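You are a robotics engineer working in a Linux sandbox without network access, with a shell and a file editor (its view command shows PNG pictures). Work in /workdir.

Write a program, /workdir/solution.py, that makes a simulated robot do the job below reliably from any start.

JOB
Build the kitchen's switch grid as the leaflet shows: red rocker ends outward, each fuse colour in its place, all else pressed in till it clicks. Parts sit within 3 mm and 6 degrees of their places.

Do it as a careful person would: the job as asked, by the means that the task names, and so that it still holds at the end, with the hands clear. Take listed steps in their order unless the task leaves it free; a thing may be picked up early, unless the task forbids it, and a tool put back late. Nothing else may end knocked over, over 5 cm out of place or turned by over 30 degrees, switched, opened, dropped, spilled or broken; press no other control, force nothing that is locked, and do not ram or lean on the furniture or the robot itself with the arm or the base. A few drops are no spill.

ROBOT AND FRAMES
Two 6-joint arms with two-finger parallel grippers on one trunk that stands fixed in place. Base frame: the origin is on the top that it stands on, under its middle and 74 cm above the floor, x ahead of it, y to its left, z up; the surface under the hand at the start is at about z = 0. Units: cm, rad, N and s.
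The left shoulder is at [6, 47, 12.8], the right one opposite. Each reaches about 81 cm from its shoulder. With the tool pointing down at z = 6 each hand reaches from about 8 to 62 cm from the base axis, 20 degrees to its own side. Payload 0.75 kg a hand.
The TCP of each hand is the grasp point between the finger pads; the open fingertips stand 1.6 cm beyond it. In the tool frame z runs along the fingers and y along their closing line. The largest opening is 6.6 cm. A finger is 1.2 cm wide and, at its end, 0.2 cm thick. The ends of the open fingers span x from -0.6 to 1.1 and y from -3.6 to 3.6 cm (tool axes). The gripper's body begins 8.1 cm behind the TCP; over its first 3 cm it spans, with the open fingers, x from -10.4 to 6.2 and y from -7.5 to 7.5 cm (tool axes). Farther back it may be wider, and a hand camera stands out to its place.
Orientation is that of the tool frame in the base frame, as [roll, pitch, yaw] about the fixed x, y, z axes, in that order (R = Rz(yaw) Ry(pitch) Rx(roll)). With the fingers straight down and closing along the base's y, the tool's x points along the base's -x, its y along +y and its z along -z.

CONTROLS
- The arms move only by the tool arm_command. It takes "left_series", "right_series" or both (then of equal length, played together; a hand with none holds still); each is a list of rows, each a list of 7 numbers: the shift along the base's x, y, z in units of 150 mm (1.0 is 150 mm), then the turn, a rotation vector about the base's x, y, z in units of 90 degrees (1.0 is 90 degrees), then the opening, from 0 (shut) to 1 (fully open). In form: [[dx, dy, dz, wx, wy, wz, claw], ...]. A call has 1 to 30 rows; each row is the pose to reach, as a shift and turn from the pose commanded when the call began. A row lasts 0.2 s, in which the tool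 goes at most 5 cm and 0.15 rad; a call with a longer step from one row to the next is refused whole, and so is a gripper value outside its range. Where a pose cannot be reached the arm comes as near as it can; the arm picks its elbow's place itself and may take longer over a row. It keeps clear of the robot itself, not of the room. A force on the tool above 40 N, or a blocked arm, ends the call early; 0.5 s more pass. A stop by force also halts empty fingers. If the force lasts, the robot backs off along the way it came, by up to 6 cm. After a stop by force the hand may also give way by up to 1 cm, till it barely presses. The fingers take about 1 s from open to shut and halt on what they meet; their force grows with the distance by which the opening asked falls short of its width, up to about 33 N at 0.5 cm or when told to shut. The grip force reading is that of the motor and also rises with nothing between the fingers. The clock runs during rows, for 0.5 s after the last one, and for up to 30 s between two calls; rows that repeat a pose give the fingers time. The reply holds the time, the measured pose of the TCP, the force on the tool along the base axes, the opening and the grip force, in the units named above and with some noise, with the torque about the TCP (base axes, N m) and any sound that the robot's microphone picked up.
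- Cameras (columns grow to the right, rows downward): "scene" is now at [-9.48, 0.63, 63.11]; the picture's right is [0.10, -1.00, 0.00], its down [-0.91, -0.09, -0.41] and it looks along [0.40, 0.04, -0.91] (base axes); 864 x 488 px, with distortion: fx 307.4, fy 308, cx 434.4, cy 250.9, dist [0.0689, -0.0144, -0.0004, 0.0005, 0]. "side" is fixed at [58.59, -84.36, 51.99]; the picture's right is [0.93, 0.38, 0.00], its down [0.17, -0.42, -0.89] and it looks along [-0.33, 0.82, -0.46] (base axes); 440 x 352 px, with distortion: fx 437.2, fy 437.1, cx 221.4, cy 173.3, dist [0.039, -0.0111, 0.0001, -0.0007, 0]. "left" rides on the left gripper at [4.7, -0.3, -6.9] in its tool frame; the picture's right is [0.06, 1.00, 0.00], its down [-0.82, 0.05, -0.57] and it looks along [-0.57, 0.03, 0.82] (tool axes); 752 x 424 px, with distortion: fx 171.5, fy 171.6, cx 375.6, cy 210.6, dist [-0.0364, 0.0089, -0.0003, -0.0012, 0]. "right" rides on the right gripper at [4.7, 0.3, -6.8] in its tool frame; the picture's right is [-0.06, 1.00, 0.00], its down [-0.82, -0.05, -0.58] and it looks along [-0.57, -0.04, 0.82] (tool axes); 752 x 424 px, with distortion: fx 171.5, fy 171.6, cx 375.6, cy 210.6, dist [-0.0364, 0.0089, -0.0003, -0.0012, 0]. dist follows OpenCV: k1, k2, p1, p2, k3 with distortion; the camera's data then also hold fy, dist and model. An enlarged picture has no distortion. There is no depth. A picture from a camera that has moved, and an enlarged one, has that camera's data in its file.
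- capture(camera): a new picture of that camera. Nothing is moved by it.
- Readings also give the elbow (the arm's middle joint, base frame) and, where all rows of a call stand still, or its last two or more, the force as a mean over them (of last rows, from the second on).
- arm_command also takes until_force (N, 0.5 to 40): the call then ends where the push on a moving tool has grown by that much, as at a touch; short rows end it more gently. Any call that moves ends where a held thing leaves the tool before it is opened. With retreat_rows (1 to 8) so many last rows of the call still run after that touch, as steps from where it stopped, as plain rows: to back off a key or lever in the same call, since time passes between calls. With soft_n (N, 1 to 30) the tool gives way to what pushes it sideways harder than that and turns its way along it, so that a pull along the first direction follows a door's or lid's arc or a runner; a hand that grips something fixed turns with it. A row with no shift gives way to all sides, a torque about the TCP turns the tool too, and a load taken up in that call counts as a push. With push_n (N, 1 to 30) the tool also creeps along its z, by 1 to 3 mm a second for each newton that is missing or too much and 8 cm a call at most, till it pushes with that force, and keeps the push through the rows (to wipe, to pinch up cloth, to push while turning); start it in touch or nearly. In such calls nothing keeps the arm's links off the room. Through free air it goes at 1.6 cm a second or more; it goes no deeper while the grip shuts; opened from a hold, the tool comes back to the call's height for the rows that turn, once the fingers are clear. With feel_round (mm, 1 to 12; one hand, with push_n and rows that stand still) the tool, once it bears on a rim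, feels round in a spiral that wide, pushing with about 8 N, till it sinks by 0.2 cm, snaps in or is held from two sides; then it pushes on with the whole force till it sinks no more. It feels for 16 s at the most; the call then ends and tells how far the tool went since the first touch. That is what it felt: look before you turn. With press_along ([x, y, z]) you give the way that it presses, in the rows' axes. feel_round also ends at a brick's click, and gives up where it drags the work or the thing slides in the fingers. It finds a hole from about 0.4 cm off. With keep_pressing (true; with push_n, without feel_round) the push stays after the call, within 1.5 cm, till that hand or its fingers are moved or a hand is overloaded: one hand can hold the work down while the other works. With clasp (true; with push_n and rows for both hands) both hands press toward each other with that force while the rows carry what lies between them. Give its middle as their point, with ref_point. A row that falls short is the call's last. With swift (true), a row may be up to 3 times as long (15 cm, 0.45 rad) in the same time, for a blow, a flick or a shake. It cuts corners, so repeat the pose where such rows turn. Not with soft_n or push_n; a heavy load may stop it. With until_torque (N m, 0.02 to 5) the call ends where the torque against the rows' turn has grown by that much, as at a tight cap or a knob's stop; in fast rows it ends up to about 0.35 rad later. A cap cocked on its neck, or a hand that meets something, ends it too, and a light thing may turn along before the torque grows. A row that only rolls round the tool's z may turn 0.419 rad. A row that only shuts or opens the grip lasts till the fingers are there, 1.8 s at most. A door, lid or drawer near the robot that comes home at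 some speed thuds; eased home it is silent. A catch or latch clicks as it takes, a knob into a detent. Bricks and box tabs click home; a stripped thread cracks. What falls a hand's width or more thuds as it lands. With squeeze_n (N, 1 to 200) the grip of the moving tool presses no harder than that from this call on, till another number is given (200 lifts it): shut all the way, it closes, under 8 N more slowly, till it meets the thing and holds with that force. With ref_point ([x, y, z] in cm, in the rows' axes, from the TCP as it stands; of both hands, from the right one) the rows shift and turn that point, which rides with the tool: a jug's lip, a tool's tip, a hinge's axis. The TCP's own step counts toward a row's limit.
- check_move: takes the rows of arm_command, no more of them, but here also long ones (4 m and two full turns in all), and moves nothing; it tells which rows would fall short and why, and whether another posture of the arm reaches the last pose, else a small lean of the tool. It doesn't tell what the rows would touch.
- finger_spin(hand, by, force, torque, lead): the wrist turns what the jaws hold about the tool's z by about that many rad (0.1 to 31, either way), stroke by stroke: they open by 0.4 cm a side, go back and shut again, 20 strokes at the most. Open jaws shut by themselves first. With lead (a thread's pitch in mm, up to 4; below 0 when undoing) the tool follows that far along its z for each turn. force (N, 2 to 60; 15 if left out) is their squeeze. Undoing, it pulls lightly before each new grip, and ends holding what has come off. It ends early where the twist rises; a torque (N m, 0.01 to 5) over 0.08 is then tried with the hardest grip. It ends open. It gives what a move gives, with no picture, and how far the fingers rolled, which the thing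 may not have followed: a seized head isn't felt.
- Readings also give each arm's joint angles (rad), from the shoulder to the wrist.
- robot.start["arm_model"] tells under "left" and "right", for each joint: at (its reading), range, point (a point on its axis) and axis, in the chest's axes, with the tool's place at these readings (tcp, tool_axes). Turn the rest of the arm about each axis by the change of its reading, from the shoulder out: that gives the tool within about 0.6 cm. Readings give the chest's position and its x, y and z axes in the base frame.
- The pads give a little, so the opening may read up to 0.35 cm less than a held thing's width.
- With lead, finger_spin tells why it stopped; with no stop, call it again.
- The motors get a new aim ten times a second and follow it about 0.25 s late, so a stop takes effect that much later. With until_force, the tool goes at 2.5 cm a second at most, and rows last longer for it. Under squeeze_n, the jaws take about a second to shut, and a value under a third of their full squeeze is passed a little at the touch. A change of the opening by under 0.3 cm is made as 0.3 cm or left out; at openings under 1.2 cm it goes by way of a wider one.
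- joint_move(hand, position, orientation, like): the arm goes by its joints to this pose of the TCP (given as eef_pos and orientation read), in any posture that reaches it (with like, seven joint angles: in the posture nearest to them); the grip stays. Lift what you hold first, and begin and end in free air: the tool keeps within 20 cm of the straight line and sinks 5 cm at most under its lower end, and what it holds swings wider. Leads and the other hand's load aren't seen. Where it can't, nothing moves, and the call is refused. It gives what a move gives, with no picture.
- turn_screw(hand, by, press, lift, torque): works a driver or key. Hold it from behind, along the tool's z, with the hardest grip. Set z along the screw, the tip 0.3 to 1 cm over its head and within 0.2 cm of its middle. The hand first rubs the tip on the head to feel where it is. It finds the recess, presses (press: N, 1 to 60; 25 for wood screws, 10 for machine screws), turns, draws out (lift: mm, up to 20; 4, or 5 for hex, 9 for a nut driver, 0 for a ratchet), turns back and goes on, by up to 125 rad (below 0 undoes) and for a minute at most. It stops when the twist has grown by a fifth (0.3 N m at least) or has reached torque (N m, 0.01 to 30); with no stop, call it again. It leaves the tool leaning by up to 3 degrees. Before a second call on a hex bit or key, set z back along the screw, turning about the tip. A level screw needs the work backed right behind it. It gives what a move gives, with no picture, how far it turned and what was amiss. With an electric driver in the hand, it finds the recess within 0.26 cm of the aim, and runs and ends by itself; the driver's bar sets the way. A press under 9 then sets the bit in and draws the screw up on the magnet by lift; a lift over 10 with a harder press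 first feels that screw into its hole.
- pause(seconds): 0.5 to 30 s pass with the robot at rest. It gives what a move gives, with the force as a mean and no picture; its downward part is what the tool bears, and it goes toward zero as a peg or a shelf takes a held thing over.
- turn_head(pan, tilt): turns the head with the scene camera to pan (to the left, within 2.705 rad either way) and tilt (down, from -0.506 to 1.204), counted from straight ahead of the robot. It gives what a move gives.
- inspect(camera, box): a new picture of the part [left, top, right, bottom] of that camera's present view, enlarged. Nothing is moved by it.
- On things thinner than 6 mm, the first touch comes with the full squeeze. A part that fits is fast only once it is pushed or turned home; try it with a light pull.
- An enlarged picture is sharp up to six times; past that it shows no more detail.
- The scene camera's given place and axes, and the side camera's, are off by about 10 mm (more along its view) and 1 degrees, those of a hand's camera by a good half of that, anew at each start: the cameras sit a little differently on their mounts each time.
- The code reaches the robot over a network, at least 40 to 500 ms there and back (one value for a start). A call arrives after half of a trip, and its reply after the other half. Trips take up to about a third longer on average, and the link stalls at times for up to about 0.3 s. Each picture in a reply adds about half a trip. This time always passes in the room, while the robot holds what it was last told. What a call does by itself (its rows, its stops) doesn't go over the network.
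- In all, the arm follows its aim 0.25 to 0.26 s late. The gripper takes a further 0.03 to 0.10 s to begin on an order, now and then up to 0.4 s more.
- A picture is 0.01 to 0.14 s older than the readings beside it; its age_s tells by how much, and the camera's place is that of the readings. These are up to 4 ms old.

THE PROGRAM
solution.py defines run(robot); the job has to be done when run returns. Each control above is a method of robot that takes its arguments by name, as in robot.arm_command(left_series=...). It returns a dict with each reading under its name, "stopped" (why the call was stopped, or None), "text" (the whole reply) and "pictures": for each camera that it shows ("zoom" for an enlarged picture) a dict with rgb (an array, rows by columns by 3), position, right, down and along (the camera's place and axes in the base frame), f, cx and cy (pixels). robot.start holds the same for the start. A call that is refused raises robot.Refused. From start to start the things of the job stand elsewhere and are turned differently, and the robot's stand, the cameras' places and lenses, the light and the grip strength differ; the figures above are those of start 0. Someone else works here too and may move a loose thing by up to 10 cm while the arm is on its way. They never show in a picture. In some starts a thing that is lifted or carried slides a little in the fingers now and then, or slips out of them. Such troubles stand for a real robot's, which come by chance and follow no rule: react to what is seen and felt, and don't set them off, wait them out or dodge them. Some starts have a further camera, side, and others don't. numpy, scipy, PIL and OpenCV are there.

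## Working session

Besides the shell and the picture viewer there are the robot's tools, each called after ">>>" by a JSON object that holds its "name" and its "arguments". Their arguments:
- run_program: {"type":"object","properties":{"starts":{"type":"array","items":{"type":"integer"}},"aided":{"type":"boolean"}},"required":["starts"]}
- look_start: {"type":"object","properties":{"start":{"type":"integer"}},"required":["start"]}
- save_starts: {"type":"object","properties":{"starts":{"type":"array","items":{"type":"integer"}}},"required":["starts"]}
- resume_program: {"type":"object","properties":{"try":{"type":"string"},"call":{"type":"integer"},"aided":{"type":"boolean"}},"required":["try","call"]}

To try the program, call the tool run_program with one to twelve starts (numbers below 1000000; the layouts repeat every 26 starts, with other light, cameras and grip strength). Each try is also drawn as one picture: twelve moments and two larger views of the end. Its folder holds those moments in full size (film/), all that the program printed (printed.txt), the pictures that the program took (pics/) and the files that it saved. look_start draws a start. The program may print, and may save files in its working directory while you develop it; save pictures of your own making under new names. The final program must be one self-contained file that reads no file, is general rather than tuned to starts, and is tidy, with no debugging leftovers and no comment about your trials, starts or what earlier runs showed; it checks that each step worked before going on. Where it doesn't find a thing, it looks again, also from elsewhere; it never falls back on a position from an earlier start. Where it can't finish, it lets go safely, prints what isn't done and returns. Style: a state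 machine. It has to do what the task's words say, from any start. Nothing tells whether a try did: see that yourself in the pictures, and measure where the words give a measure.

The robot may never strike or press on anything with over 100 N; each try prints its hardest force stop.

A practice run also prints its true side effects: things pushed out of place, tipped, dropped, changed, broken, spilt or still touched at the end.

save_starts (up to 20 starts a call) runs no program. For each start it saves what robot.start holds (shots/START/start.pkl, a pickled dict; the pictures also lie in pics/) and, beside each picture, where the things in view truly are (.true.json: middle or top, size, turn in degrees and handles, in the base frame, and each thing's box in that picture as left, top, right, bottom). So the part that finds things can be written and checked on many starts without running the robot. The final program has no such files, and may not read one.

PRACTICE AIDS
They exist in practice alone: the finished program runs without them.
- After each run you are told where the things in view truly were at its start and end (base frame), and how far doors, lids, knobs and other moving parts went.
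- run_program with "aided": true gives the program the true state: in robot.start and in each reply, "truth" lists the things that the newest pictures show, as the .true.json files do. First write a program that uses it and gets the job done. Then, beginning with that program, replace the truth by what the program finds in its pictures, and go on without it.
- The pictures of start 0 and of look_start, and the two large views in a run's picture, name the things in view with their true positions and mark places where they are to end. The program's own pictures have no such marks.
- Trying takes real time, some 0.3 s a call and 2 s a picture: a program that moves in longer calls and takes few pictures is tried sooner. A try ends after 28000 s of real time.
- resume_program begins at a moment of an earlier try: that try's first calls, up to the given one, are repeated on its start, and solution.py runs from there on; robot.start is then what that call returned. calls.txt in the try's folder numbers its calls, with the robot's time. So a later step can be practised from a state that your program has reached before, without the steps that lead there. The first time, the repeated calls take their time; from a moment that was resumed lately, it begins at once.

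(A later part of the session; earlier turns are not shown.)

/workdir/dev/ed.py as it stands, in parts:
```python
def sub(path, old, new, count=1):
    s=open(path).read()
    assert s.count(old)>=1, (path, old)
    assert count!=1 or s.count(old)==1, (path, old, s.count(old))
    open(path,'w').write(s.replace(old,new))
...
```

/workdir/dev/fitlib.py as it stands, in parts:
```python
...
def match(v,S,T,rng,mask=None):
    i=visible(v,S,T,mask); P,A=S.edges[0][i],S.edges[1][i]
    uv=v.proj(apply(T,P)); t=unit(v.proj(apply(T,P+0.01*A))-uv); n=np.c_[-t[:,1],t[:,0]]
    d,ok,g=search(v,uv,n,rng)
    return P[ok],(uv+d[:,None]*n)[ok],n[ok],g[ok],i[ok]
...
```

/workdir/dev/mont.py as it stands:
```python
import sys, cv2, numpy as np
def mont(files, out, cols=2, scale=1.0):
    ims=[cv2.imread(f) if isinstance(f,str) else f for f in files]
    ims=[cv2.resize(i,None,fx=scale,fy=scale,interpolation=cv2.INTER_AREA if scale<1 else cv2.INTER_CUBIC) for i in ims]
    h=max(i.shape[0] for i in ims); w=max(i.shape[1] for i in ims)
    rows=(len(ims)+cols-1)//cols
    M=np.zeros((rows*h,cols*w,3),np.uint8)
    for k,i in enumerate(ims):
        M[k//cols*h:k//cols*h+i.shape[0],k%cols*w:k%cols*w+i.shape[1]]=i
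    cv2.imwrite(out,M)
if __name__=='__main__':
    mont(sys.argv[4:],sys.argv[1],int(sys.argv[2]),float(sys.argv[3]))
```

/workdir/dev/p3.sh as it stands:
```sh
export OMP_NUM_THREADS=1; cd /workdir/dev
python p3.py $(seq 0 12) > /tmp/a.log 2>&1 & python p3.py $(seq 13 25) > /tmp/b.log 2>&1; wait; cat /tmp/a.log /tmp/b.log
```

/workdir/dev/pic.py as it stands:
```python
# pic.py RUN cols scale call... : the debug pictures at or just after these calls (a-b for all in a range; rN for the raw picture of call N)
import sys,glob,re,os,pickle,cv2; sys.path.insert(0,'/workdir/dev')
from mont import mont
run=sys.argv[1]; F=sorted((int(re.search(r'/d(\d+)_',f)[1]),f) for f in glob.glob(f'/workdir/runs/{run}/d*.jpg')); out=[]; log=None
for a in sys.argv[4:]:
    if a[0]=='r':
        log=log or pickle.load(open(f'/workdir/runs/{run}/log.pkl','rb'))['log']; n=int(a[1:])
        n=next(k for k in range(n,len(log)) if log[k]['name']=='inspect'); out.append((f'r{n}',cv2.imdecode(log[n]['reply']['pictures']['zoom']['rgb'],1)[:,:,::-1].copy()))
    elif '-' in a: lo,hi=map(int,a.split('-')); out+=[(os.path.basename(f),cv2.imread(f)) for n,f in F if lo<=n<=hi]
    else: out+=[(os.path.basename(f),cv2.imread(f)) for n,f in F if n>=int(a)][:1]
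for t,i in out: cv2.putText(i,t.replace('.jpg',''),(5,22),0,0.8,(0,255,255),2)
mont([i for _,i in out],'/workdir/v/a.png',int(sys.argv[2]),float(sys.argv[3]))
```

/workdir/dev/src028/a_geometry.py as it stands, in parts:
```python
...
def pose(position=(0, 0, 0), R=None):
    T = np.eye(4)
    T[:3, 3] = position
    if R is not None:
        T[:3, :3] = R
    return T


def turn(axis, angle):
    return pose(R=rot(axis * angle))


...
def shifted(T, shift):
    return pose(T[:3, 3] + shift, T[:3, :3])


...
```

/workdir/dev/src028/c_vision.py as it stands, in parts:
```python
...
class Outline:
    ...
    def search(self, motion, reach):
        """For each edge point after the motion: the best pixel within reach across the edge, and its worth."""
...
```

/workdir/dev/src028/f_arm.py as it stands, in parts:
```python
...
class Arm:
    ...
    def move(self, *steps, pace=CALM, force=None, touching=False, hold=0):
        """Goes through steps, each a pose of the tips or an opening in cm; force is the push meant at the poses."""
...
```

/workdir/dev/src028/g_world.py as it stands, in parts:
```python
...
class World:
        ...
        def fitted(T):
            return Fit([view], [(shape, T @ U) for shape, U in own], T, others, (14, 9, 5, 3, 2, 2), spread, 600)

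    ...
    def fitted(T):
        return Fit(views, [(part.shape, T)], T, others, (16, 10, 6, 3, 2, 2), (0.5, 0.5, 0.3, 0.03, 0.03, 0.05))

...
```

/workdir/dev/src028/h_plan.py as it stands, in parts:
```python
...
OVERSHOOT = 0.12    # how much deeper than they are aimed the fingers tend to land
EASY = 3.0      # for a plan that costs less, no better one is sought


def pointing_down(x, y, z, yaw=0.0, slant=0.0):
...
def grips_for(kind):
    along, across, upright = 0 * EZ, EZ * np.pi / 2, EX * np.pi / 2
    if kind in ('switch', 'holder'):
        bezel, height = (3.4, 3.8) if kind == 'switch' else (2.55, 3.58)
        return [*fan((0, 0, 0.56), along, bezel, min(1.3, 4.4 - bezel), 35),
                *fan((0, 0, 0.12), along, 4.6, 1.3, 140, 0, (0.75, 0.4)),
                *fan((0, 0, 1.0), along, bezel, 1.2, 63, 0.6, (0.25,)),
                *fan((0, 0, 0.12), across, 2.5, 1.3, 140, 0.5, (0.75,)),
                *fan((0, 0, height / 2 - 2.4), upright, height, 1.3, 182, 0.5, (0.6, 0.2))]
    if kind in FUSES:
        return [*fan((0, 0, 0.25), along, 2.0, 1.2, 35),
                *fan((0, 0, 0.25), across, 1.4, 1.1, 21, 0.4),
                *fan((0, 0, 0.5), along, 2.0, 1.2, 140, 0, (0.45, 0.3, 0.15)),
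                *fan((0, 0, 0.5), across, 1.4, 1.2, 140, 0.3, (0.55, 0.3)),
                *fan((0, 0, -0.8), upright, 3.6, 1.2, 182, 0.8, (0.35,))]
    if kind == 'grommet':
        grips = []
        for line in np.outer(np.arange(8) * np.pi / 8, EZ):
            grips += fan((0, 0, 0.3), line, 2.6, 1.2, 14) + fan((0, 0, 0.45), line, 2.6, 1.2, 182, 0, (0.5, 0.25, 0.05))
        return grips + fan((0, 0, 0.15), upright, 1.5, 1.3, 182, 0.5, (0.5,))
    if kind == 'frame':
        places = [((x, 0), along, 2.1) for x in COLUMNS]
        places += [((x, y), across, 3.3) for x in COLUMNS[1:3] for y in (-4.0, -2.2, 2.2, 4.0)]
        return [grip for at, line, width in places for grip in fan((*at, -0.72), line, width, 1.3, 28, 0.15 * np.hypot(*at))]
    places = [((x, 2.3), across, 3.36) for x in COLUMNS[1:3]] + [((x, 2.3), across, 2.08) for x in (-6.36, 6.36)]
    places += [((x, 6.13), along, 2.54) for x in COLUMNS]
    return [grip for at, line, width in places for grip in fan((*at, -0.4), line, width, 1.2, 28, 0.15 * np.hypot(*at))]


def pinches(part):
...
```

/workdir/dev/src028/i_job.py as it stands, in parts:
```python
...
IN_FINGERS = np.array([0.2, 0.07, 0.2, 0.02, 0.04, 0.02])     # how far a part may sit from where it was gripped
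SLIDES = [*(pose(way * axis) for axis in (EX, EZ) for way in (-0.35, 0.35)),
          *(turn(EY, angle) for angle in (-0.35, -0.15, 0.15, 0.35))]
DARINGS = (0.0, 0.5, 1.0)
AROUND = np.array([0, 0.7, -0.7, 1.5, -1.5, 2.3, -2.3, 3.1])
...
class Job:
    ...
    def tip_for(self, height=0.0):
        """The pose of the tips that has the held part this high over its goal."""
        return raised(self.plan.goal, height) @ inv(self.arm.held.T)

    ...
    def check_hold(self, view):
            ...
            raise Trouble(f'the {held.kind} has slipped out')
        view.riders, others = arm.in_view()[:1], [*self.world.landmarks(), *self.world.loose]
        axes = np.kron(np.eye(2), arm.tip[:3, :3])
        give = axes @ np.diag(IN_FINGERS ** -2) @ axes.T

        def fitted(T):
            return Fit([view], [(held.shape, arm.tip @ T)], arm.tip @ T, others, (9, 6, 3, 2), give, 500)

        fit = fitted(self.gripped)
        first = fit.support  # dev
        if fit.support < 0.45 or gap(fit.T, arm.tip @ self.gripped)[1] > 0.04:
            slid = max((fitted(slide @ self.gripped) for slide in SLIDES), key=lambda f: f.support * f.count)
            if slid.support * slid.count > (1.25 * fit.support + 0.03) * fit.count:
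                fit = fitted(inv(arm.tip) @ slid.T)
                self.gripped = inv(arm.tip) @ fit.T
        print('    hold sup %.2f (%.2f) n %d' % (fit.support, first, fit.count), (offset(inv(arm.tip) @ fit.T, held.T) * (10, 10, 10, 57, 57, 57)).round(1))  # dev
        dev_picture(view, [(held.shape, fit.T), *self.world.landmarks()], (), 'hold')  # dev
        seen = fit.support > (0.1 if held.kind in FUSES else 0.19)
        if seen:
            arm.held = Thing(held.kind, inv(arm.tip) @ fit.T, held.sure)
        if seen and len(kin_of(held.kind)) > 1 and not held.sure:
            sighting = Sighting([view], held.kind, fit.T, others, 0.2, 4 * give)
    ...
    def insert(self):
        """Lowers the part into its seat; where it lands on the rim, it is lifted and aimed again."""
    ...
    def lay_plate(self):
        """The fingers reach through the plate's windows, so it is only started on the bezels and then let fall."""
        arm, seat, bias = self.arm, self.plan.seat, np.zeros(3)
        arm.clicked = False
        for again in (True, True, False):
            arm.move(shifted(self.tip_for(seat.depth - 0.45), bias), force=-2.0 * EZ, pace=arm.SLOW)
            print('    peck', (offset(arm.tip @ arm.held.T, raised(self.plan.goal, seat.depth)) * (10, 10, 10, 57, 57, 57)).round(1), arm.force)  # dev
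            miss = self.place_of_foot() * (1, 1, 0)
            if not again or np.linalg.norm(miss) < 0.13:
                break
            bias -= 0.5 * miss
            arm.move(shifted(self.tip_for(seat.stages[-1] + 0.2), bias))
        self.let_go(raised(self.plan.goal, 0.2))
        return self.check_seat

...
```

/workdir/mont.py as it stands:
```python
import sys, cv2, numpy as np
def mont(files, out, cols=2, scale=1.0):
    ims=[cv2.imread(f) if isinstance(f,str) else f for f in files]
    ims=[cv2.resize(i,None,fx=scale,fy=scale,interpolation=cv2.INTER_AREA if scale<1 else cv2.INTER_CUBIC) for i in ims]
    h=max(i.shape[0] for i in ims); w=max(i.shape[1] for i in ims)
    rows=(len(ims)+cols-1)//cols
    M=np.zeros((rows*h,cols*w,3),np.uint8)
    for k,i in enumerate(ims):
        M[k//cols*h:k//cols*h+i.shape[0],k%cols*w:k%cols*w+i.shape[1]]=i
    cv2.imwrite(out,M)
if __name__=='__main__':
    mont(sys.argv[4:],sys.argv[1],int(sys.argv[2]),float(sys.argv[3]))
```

```bash
cd /workdir; python dev/pic.py 028_start129 3 0.7 371-380 392 404 466; ls runs/028_start129/d3[78]* | head -20; python dev/tr.py 028_start129 366 392 | cut -c1-200
```

```text
runs/028_start129/d373_hold.jpg
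runs/028_start129/d375_hold.jpg
runs/028_start129/d377_hold.jpg
runs/028_start129/d379_hold.jpg
runs/028_start129/d387_hold.jpg
runs/028_start129/d389_hold.jpg
366  r n3 [23.32, -43.61, 7.22] slant 14 F[2, -1, 1] w2.49 g0  
367  inspect
368 grasp r n2 [22.67, -42.88, 7.57] slant 21 F[-4, -2, -1] w2.49 g0  
369  r n1 [21.72, -43.04, 5.65] slant 21 F[1, -1, 1] w2.49 g0  
370  r n2 [21.67, -43.03, 5.56] slant 21 F[0, 0, 2] w1.29 g33    | carrier [21.1, -43.8, 3.0] y103 t1
371 line_up r n13 [32.69, -3.26, 14.03] slant 23 F[1, 0, 2] w1.29 g33    | carrier [32.6, -2.4, 11.0] y1 t1
372  inspect
373  r n1 [32.8, -3.68, 12.38] slant 23 F[-1, 0, 2] w1.29 g33    | carrier [32.7, -2.8, 9.4] y1 t1
374  inspect
375  r n2 [32.65, -3.29, 12.6] slant 14 F[-4, -6, -1] w1.29 g33    | carrier [32.8, -2.8, 9.6] y1 t10
376  inspect  | carrier [32.8, -2.9, 9.6] y1 t10
377  r n1 [32.75, -3.23, 12.31] slant 16 F[4, 6, 0] w1.29 g33    | carrier [32.8, -2.7, 9.3] y1 t7
378  inspect
379 insert r n2 [32.8, -3.27, 12.29] slant 17 F[-1, -2, 14] w1.29 g33    | carrier [32.9, -2.7, 9.3] y1 t7
380  r n1 [32.9, -3.22, 12.52] slant 17 F[-4, -5, -2] w1.29 g33    | carrier [33.0, -2.6, 9.5] y1 t8
381  r n2 [33.06, -3.13, 12.41] slant 17 F[0, -1, 14] w1.29 g32    | carrier [33.1, -2.5, 9.4] y1 t7
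382  r n1 [32.91, -3.27, 12.64] slant 17 F[-3, -5, -1] w1.29 g33    | carrier [33.0, -2.7, 9.6] y1 t8
383  r n2 [33.03, -3.21, 12.39] slant 17 F[1, 0, 14] w1.29 g33    | carrier [33.1, -2.6, 9.4] y1 t7
384  r n1 [32.97, -3.31, 12.43] slant 17 F[-2, -5, -2] w1.29 g33    | carrier [33.0, -2.7, 9.4] y1 t8
385 line_up r n4 [32.87, -3.2, 13.71] slant 17 F[0, 1, 1] w1.29 g33    | carrier [32.9, -2.6, 10.7] y1 t8
386  inspect  | carrier [32.9, -2.7, 10.6] y1 t8
387  r n1 [32.99, -3.32, 12.5] slant 16 F[0, 0, 3] w1.29 g33    | carrier [33.1, -2.8, 9.5] y1 t8
388  inspect  | carrier [33.1, -2.8, 9.4] y1 t8
389  r n1 [32.96, -3.32, 12.57] slant 16 F[-3, -5, -1] w1.29 g33    | carrier [33.0, -2.8, 9.6] y1 t8
390  inspect
391  r n1 [32.83, -3.1, 12.68] slant 17 F[0, -1, -2] w1.29 g32    | carrier [32.9, -2.5, 9.7] y1 t8
392  inspect
```

View /workdir/v/a.png

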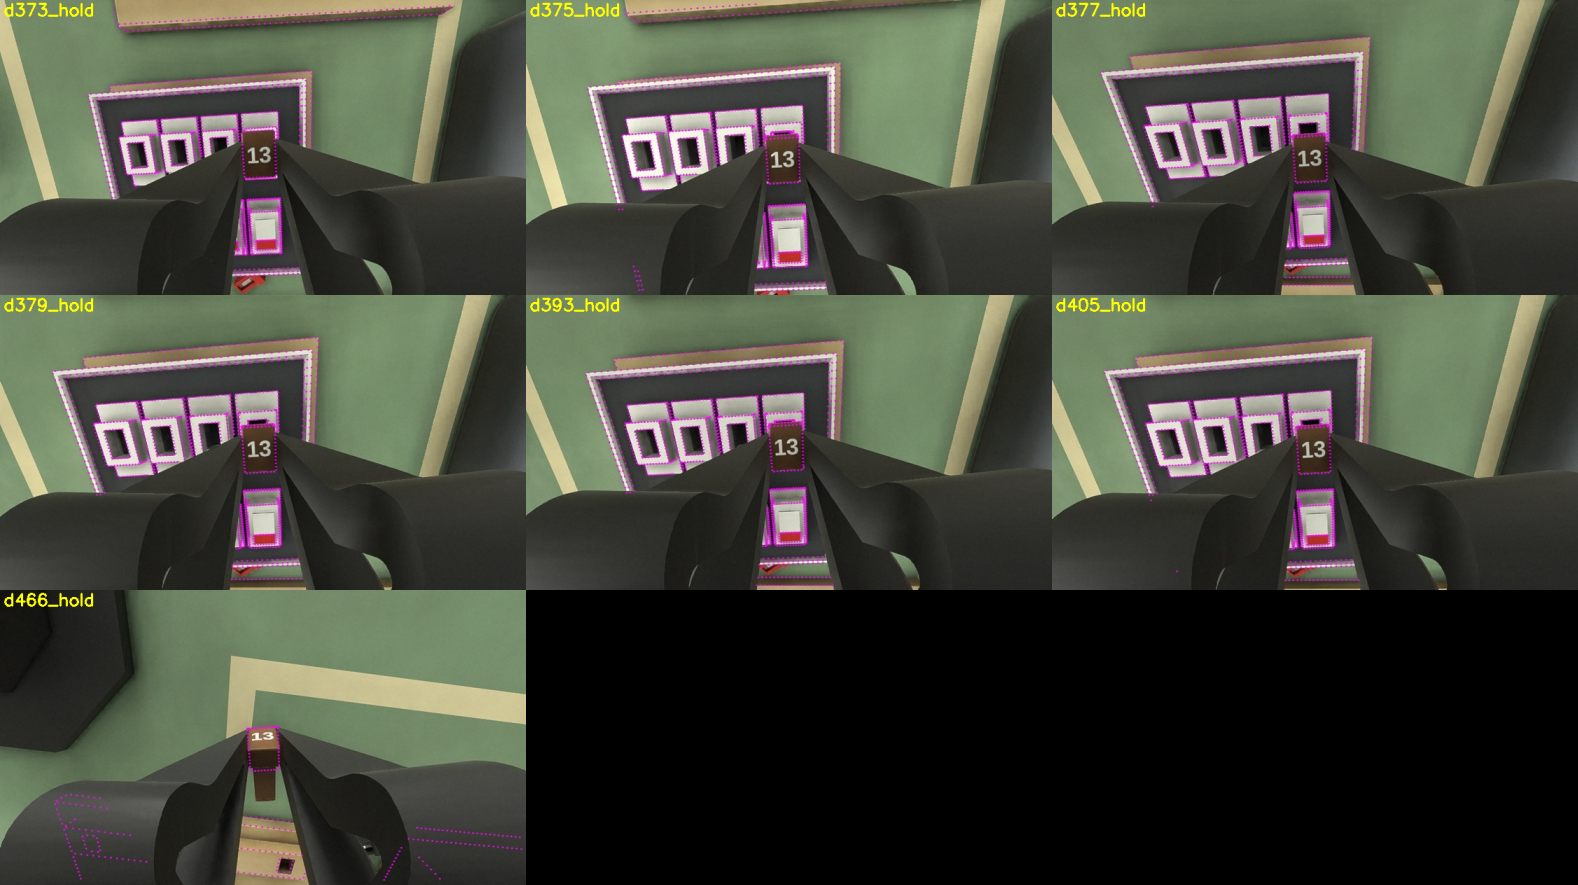

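```bash
cd /workdir; python - <<'E'
import re,glob
n=0
for f in sorted(glob.glob('runs/0[12][9238]_*/printed.txt')):
    kind=''; call=0
    for l in open(f):
        m=re.match(r'\[(\d+) ',l)
        if m: call=m[1]
        if l.startswith('  PLAN'): kind=' '.join(l.split()[2:3])+' '+re.search(r'w\S+ slant \S+',l)[0]
        m=re.match(r'    hold sup (\S+) \((\S+)\) n (\d+) (.*)',l)
        if m:
            n+=1
            if m[1]!=m[2]: print(f.split('/')[1][1:],call,kind,m[1],'from',m[2],'n',m[3],re.sub(' +',' ',m[4]))
print(n)
E
```

```text
18_start69 123 grommet w2.6 slant 17 0.53 from 0.40 n 81 [-1.7 0.2 1.3 0.1 -8.1 0. ]
18_start69 252 grommet w2.6 slant 5 0.40 from 0.26 n 122 [-0. 0.1 -0.9 0.3 -9. 0. ]
18_start69 274 grommet w2.6 slant -34 0.30 from 0.27 n 97 [ 0.8 0.2 0.1 -0.1 20.9 0.2]
18_start69 276 grommet w2.6 slant -13 0.52 from 0.32 n 82 [ -0.7 -0.1 0.7 0.1 -20.3 -0.2]
18_start69 557 holder w2.5 slant 37 0.36 from 0.21 n 183 [-3.5 -0.2 1.5 -0. 0.4 0.4]
19_start72 274 holder w4.6 slant -37 0.51 from 0.18 n 259 [ 4.1 0. 5.2 0.4 -4.1 -0.3]
19_start73 65 grommet w2.6 slant -39 0.42 from 0.33 n 117 [ 0.1 0.2 -0.5 0.2 6.1 0.2]
19_start73 120 frame w2.1 slant 7 0.47 from 0.35 n 246 [ 0.1 0. -1.3 -0.3 -4.1 0. ]
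19_start73 373 holder w5.1 slant 14 0.18 from 0.07 n 272 [-1.6 0.2 0.7 0.6 19.8 -0.5]
19_start74 197 switch w3.4 slant 0 0.47 from 0.31 n 243 [ 1. -0.2 -0.4 0.7 14.6 -0. ]
19_start74 267 switch w3.4 slant 0 0.52 from 0.36 n 244 [-0.1 0.1 0.7 -0.2 3.6 -0.1]
19_start74 355 holder w4.6 slant -34 0.22 from 0.28 n 219 [-1.2 -0.1 -2.2 0.1 -5.9 -0.2]
19_start75 103 switch w4.6 slant -37 0.49 from 0.22 n 281 [-2.6 0.1 5. 0.1 -5.7 0.2]
19_start76 94 switch w3.4 slant 20 0.21 from 0.11 n 206 [-4.1 -0.3 0.6 -0. 0.3 -0.4]
19_start76 127 switch w3.4 slant -23 0.64 from 0.20 n 180 [ 4. -0. 2.3 0.2 1.8 -0.1]
19_start77 103 frame w3.3 slant 7 0.11 from 0.03 n 298 [ 2. 0.1 -3.1 0.1 -8.9 0.5]
19_start77 167 switch w3.4 slant 0 0.39 from 0.27 n 266 [ 3.2 -0.5 -2.5 -0.2 21.1 0.3]
19_start78 63 grommet w2.6 slant 12 0.40 from 0.32 n 88 [ -1. 0.2 0.7 0.1 -19.5 -0. ]
19_start78 333 holder w2.5 slant 0 0.49 from 0.36 n 226 [ 1. 0.1 -0.4 0.1 7.6 -0.1]
19_start84 365 brown w1.4 slant -4 0.27 from 0.14 n 92 [-3.4 0.2 -0.8 -0.1 -0.8 0.3]
19_start84 365 brown w1.4 slant -4 0.21 from 0.17 n 105 [ 0.6 -0. 1.2 -0.2 20. 0. ]
19_start84 396 brown w2.0 slant 3 0.27 from 0.19 n 122 [ 1. 0.2 0.8 0.1 -16.6 0.1]
19_start88 197 switch w3.4 slant 0 0.50 from 0.34 n 243 [ 0.3 0. -0.4 0.1 9.5 0. ]
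19_start88 280 holder w2.5 slant -23 0.18 from 0.08 n 249 [ 1.3 -0.2 1.2 0.3 -8.5 -0.7]
22_start106 249 holder w2.5 slant 0 0.52 from 0.36 n 225 [ 0.9 -0.2 -0.7 1.1 6.4 -0. ]
22_start106 351 brown w1.4 slant -14 0.29 from 0.17 n 98 [-1.1 0.2 -3.6 0. -1.5 0.1]
22_start107 110 switch w3.4 slant -7 0.47 from 0.34 n 239 [-0.8 -0. 0.8 -0.3 1.7 0. ]
22_start107 138 switch w3.4 slant -7 0.49 from 0.33 n 241 [-0.5 -0.1 2.1 -0.7 3.3 -0. ]
22_start107 166 switch w3.4 slant -7 0.45 from 0.31 n 240 [-0.3 -0.1 1.6 -0.2 4. -0.6]
22_start108 328 holder w2.5 slant 0 0.61 from 0.29 n 227 [ 1.6 -0. -1. 0.1 11.1 -0.1]
22_start109 179 switch w3.4 slant 0 0.56 from 0.31 n 245 [-1. 0. 0.8 0.1 5. -0. ]
22_start113 94 switch w3.4 slant 0 0.48 from 0.21 n 229 [ 0.4 -0. 6.1 -0.1 -0.4 0.2]
22_start116 88 switch w3.4 slant -7 0.53 from 0.37 n 233 [-0.5 0.1 2. -0.2 6.7 0. ]
22_start116 145 switch w4.6 slant -37 0.34 from 0.06 n 281 [ 2.8 0.1 5.6 0.7 -2.2 -0.9]
22_start117 201 switch w4.6 slant -41 0.26 from 0.11 n 274 [ 1.6 -0. 1.6 -0.9 -1.1 0.8]
22_start117 289 holder w4.6 slant 20 0.67 from 0.29 n 242 [ 1.1 0.1 5.7 0.5 -3.5 -0.1]
22_start117 398 black w2.0 slant -20 0.48 from 0.44 n 123 [ -0.2 -0.3 -2. -0.2 -19.2 -0.1]
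22_start117 403 black w2.0 slant -42 0.67 from 0.21 n 66 [ 1.1 -0.1 1.2 -0.2 18.6 0.2]
22_start120 310 holder w2.5 slant 0 0.56 from 0.28 n 228 [ 1.8 -0. -1.6 0.1 13.1 -0.2]
23_start104 53 grommet w2.6 slant -41 0.39 from 0.24 n 93 [ 1.9 -0.1 -0.2 0.3 0.3 -0.4]
23_start104 95 switch w4.6 slant -37 0.32 from 0.10 n 276 [ 2.2 0.1 3.1 -0.1 -1.7 0. ]
23_start111 56 grommet w2.6 slant -1 0.50 from 0.34 n 120 [-0.3 0. 0.7 0.1 -8.1 0. ]
23_start114 270 holder w2.5 slant -23 0.21 from 0.13 n 248 [-0. 0.2 1.2 -0.1 -7.4 0.1]
23_start122 252 holder w4.6 slant -30 0.66 from 0.19 n 212 [ 2.6 -0. 1.7 -0.2 -3.4 1. ]
23_start122 472 black w3.9 slant 0 0.42 from 0.24 n 238 [-4.6 0.1 2. -0.1 0.5 0.8]
23_start123 120 switch w3.4 slant 18 0.44 from 0.25 n 212 [-1.6 -0.1 -1. 0.2 1.6 -0.3]
23_start123 219 holder w2.5 slant 0 0.65 from 0.32 n 226 [ 1.1 -0. -0.3 -0.4 9.2 -0. ]
23_start124 285 holder w2.5 slant -36 0.56 from 0.35 n 221 [ 0.6 -0. 4.9 -0.1 -3.9 0.1]
23_start125 363 holder w5.1 slant 14 0.41 from 0.17 n 264 [-1.9 1.1 2.7 -0.1 7.4 2.1]
23_start135 225 holder w4.6 slant -37 0.63 from 0.08 n 267 [ 3. 0.2 2.4 -1.5 0.2 3. ]
28_start126 152 switch w3.4 slant -30 0.30 from 0.18 n 254 [-0.9 -0. 1.5 0. -5.6 -0.3]
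28_start126 212 switch w3.4 slant 0 0.54 from 0.31 n 244 [ 1.6 -0. -1. 0.1 8.7 0. ]
28_start126 260 switch w3.4 slant 0 0.55 from 0.37 n 244 [-0.4 -0. 0.3 0.1 1.2 -0.1]
28_start126 273 switch w3.4 slant 0 0.52 from 0.40 n 266 [ 0. 0. -0.1 0.3 8.5 -0.1]
28_start127 83 grommet w2.6 slant 0 0.39 from 0.25 n 78 [ -0.7 -0.2 -0.7 -0.1 -20.1 -0. ]
28_start129 231 switch w3.4 slant -7 0.41 from 0.31 n 241 [ 0.1 0.1 1.6 -0.8 5.7 -0.1]
28_start129 371 brown w1.4 slant -20 0.23 from 0.31 n 95 [ 0.1 0.2 0.7 0. 9.2 -0.1]
28_start129 450 brown w1.4 slant -20 0.26 from 0.17 n 97 [-0.4 -0. -3.5 -0.1 0.4 -0.1]
28_start129 464 brown w1.4 slant -12 0.32 from 0.11 n 67 [-1.1 0.2 -1.1 0. -9.4 -0.1]
28_start130 141 switch w4.6 slant -35 0.08 from 0.05 n 250 [ 2.1 0.3 -0. -0.2 -7.7 0.6]
28_start130 312 holder w4.6 slant -34 0.34 from 0.17 n 188 [ 1.3 -0. 0.1 1.5 0. -2.6]
28_start131 80 grommet w2.6 slant -41 0.37 from 0.29 n 100 [-1. 0.1 -0.8 -0.1 21.1 0.2]
28_start131 83 grommet w2.6 slant -20 0.54 from 0.35 n 93 [ -0.7 -0. 0.5 0. -19.9 -0. ]
28_start132 97 switch w3.4 slant 0 0.43 from 0.28 n 232 [-0.6 0.1 6.3 0.1 -2.2 0. ]
28_start132 110 switch w4.6 slant -14 0.55 from 0.32 n 231 [-0.2 0. 3.1 -0.1 -4.8 -1.4]
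28_start132 245 holder w4.6 slant -31 0.50 from 0.21 n 267 [ 2. -0. 2.5 0. -3. -0. ]
28_start136 161 switch w3.4 slant 7 0.42 from 0.30 n 243 [ 1.5 0. -1.2 0.3 9.7 0.1]
28_start137 132 switch w4.6 slant -25 0.56 from 0.36 n 282 [ 0.5 0. 4.2 1.2 -2.7 -0.8]
28_start137 293 holder w4.6 slant -37 0.34 from 0.10 n 265 [ 1.9 -0. 1.7 0.7 -0.4 -0.8]
28_start137 348 holder w4.6 slant -30 0.38 from 0.31 n 265 [ 1.3 -0.1 2.1 -0.1 -5. -0.2]
28_start137 439 red w2.0 slant 0 0.18 from 0.08 n 135 [-1.2 -0.1 -0.3 0.1 -8.3 -0.1]
28_start138 169 holder w4.6 slant -29 0.11 from 0.06 n 261 [ 2.2 0.6 1.5 0.1 -20.4 -0.3]
2893
```

```bash
cd /workdir; python dev/tr.py 028_start127 79 100 | cut -c1-190; python dev/pic.py 028_start127 3 0.7 83-92; echo; python dev/tr.py 028_start126 205 216 | cut -c1-190
```

```text
79  l n1 [11.21, 22.75, 2.14] slant 1 F[0, -1, 2] w3.74 g0  
80  l n1 [11.19, 22.76, 2.34] slant 1 F[1, 0, -3] w3.74 g0  
81  l n1 [11.15, 22.54, 2.53] slant 1 F[-1, 2, -2] w3.74 g0  
82  l n2 [11.2, 22.51, 2.55] slant 1 F[0, 1, 0] w2.43 g33    | grommet [11.0, 22.8, 0.8] y-164 t0
83 line_up l n8 [32.32, 4.8, 9.82] slant 1 F[-4, 6, -2] w2.43 g33    | grommet [32.2, 5.2, 8.0] y-178 t0
84  inspect
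85  l n2 [32.52, 4.58, 4.96] slant 1 F[0, -1, 1] w2.43 g33    | grommet [32.4, 4.9, 3.2] y-179 t0
86  inspect  | grommet [32.5, 4.9, 3.2] y-179 t0
87 replan/line_up l n12 [33.16, 5.18, 9.65] slant 18 F[-5, 6, -1] w2.43 g34    | grommet [32.4, 4.8, 8.2] y-73 t20
88  inspect
89  l n2 [33.21, 5.17, 4.64] slant 18 F[0, 0, 1] w2.43 g33    | grommet [32.4, 4.8, 3.2] y-73 t20
90  inspect
91 insert l n2 [33.16, 5.19, 4.0] slant 19 F[2, -1, 12] w2.43 g32    | grommet [32.4, 4.8, 2.6] y-73 t19
92  l n1 [33.17, 5.18, 4.0] slant 18 F[0, 2, 16] w2.43 g33  
93  l n1 [33.22, 5.22, 4.51] slant 19 F[-1, 2, -3] w2.43 g33    | grommet [32.5, 4.8, 3.1] y-73 t19
94  l n3 [33.2, 5.21, 3.91] slant 18 F[3, -2, 10] w2.44 g33    | housing [32.7, 8.2, 3.4] y-93 t0  | grommet [32.5, 4.8, 2.5] y-73 t15
95 push_home l n1 [33.18, 5.19, 3.9] slant 18 F[-2, 4, 14] w2.43 g33    | grommet [32.5, 4.8, 2.5] y-73 t13
96  l n2 [33.2, 5.2, 3.87] slant 19 F[-2, 5, 23] w2.43 g32  
97  l n2 [33.22, 5.22, 3.79] slant 19 F[-1, 1, 30] w2.44 g33    | grommet [32.5, 4.9, 2.4] y-74 t12
98  l n1 [33.13, 5.15, 3.36] slant 19 F[-3, 5, 33] w2.44 g33 snap   | grommet [32.5, 4.8, 2.2] y-74 t0
99  l n5 [33.51, 5.33, 5.85] slant 19 F[1, 0, -2] w3.93 g0  
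100 choose/approach l n11 [40.61, 32.69, 6.66] slant 1 F[1, -1, 2] w3.33 g0  

205  l n1 [33.35, 7.61, 11.74] slant 3 F[-4, 4, -2] w3.29 g33    | module [33.7, 8.4, 8.9] y-79 t6
206  l n2 [33.49, 7.48, 11.08] slant 3 F[1, -3, 13] w3.29 g33    | module [33.8, 8.3, 8.3] y-79 t5
207  l n1 [33.5, 7.35, 11.02] slant 3 F[0, -2, 15] w3.29 g33    | module [33.8, 8.2, 8.3] y-79 t8
208  l n1 [33.44, 7.65, 11.49] slant 3 F[-1, 3, -3] w3.29 g32    | module [33.8, 8.5, 8.7] y-79 t9
209  l n2 [33.49, 7.58, 11.04] slant 3 F[-1, 0, 6] w3.29 g32    | module [33.8, 8.4, 8.3] y-79 t9
210  l n1 [33.5, 7.52, 11.03] slant 3 F[0, -1, 14] w3.29 g33    | module [33.8, 8.4, 8.3] y-79 t10
211  l n1 [33.47, 7.69, 11.66] slant 3 F[0, 0, -1] w3.29 g33    | grommet [31.7, 2.8, 2.2] y171 t0  | module [33.8, 8.6, 8.9] y-79 t11  | module [34.4, 5.3, 6.0] y-79 t0
212 line_up l n4 [33.47, 7.62, 12.81] slant 3 F[1, -2, 2] w3.29 g33    | module [33.8, 8.5, 10.0] y-79 t11
213  inspect
214  l n2 [33.61, 7.75, 11.28] slant 10 F[4, -6, 0] w3.29 g33    | module [33.9, 8.3, 8.3] y-79 t3
215  inspect
216 insert l n2 [33.6, 7.58, 11.1] slant 11 F[1, -1, 2] w3.29 g33    | module [33.8, 8.1, 8.1] y-79 t1
```

View /workdir/v/a.png

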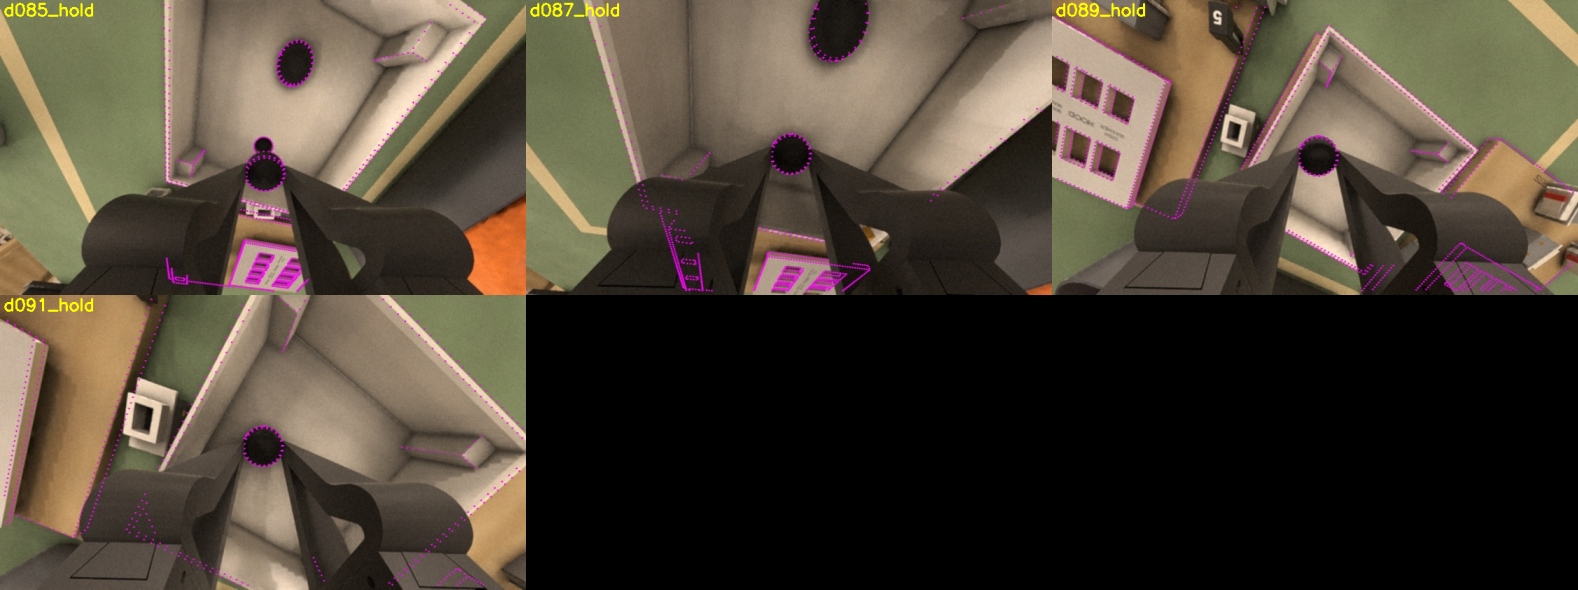

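```bash
cd /workdir; cat dev/ed.py | head -30; python - <<'E'
import sys; sys.path.insert(0,'/workdir/dev')
from ed import *
sub(i,"""SLIDES = [*(pose(way * axis) for axis in (EX, EZ) for way in (-0.35, 0.35)),
          *(turn(EY, angle) for angle in (-0.35, -0.15, 0.15, 0.35))]
""","""SLIDES = [pose(way * axis) for axis in (EX, EZ) for way in (-0.35, 0.35)]
SWINGS = [turn(EY, angle) for angle in (-0.35, -0.15, 0.15, 0.35)]
""")
sub(i,"""        fit = fitted(self.gripped)
""","""        def merit(other):
            return other.support * min(other.count / max(fit.count, 1), 1)

        fit = fitted(self.gripped)
""")
sub(i,"""            slid = max((fitted(slide @ self.gripped) for slide in SLIDES), key=lambda f: f.support * f.count)
            if slid.support * slid.count > (1.25 * fit.support + 0.03) * fit.count:
""","""            slid = max((fitted(slide @ self.gripped) for slide in SLIDES + SWINGS * (held.kind != 'grommet')), key=merit)
            if merit(slid) > 1.25 * fit.support + 0.03:
""")
sub(i,'''so it is only started on the bezels and then let fall."""
        arm, seat, bias = self.arm, self.plan.seat, np.zeros(3)
''','''so it is only started on the bezels and then let fall.

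        In a grip on its edge a single finger bears on a bezel, and a push could wedge that finger into the window."""
        arm, seat, bias = self.arm, self.plan.seat, np.zeros(3)
        deeper, push = (0.1, 0.0) if self.plan.grip.width < PLATE_EDGE else (0.45, 2.0)
''')
sub(i,"arm.move(shifted(self.tip_for(seat.depth - 0.45), bias), force=-2.0 * EZ, pace=arm.SLOW)","arm.move(shifted(self.tip_for(seat.depth - deeper), bias), force=-push * EZ, pace=arm.SLOW)")
sub(h,"""EASY = 3.0      # for a plan that costs less, no better one is sought
""","""EASY = 3.0      # for a plan that costs less, no better one is sought
PLATE_EDGE = 3.0    # a narrower grip on the plate is one on its edge
""")
sub(h,"""    places += [((x, 6.13), along, 2.54) for x in COLUMNS]
    return [grip for at, line, width in places for grip in fan((*at, -0.4), line, width, 1.2, 28, 0.15 * np.hypot(*at))]
""","""    places += [((x, 6.13), along, 2.54) for x in COLUMNS]
    return [grip for at, line, width in places
            for grip in fan((*at, -0.4), line, width, 1.2, 28, 0.15 * np.hypot(*at) + 1.5 * (width < PLATE_EDGE))]
""")
E
grep -n "count" src/c_vision.py; cat dev/mock.sh; cat dev/p3.sh
```

```text
def sub(path, old, new, count=1):
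    s=open(path).read()
    assert s.count(old)>=1, (path, old)
    assert count!=1 or s.count(old)==1, (path, old, s.count(old))
    open(path,'w').write(s.replace(old,new))
def between(path, first, last, new):
    s=open(path).read(); assert s.count(first)==1,(path,first,s.count(first))
    a=s.index(first); e=s.index(last,a) if last else len(s)
    open(path,'w').write(s[:a]+new+s[e:])
a,b,c,d,e,f,g,h,i=(f'/workdir/src/{n}.py' for n in 'a_geometry b_things c_vision d_search e_chain f_arm g_world h_plan i_job'.split())
188:        self.T, self.information, self.support, self.count = T, np.zeros((6, 6)), 0.0, 0
208:        self.count = len(worth)
export OMP_NUM_THREADS=1; cd /workdir/dev
python mock.py $1 $(seq 0 12) > /tmp/a.log 2>&1 & python mock.py $1 $(seq 13 25) > /tmp/b.log 2>&1; wait; cat /tmp/a.log /tmp/b.log
export OMP_NUM_THREADS=1; cd /workdir/dev
python p3.py $(seq 0 12) > /tmp/a.log 2>&1 & python p3.py $(seq 13 25) > /tmp/b.log 2>&1; wait; cat /tmp/a.log /tmp/b.log
```

```bash
cd /workdir; timeout 570 bash dev/mock.sh 2>&1 | cut -c1-170 | tail -40
```

```text
0 t 604 calls 372 cpu 21 picks 29 looks 2 the switch grid is built
1 t 625 calls 387 cpu 22 picks 27 looks 1 the switch grid is built
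2 t 571 calls 365 cpu 19 picks 26 looks 0 the switch grid is built
3 t 526 calls 320 cpu 15 picks 22 looks 2 the switch grid is built
4 t 663 calls 408 cpu 15 picks 30 looks 2 the switch grid is built
5 t 555 calls 353 cpu 9 picks 25 looks 0 the switch grid is built
6 t 485 calls 304 cpu 9 picks 21 looks 0 the switch grid is built
7 t 678 calls 411 cpu 17 picks 30 looks 2 the switch grid is built
8 t 533 calls 335 cpu 13 picks 22 looks 0 the switch grid is built
9 t 598 calls 375 cpu 21 picks 28 looks 0 the switch grid is built
10 t 555 calls 351 cpu 16 picks 24 looks 2 the switch grid is built
11 t 611 calls 384 cpu 20 picks 27 looks 3 the switch grid is built
12 t 577 calls 359 cpu 16 picks 25 looks 1 the switch grid is built
13 t 602 calls 384 cpu 21 picks 28 looks 0 the switch grid is built
14 t 517 calls 321 cpu 16 picks 22 looks 1 the switch grid is built
15 t 579 calls 362 cpu 18 picks 25 looks 0 the switch grid is built
   146 approach HIT 0.2 at [18.3 43.6  3.9][32. 13. 11.][18. 44.  4.]
16 t 717 calls 431 cpu 32 picks 33 looks 2 the switch grid is built
17 t 529 calls 332 cpu 8 picks 22 looks 0 the switch grid is built
18 t 632 calls 390 cpu 12 picks 29 looks 0 the switch grid is built
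19 t 558 calls 354 cpu 11 picks 25 looks 1 the switch grid is built
20 t 664 calls 410 cpu 19 picks 30 looks 2 the switch grid is built
21 t 744 calls 445 cpu 36 picks 37 looks 1 the switch grid is built
22 t 601 calls 374 cpu 16 picks 27 looks 1 the switch grid is built
23 t 634 calls 393 cpu 25 picks 28 looks 1 the switch grid is built
24 t 634 calls 390 cpu 28 picks 29 looks 0 the switch grid is built
25 t 652 calls 399 cpu 24 picks 30 looks 2 the switch grid is built
```

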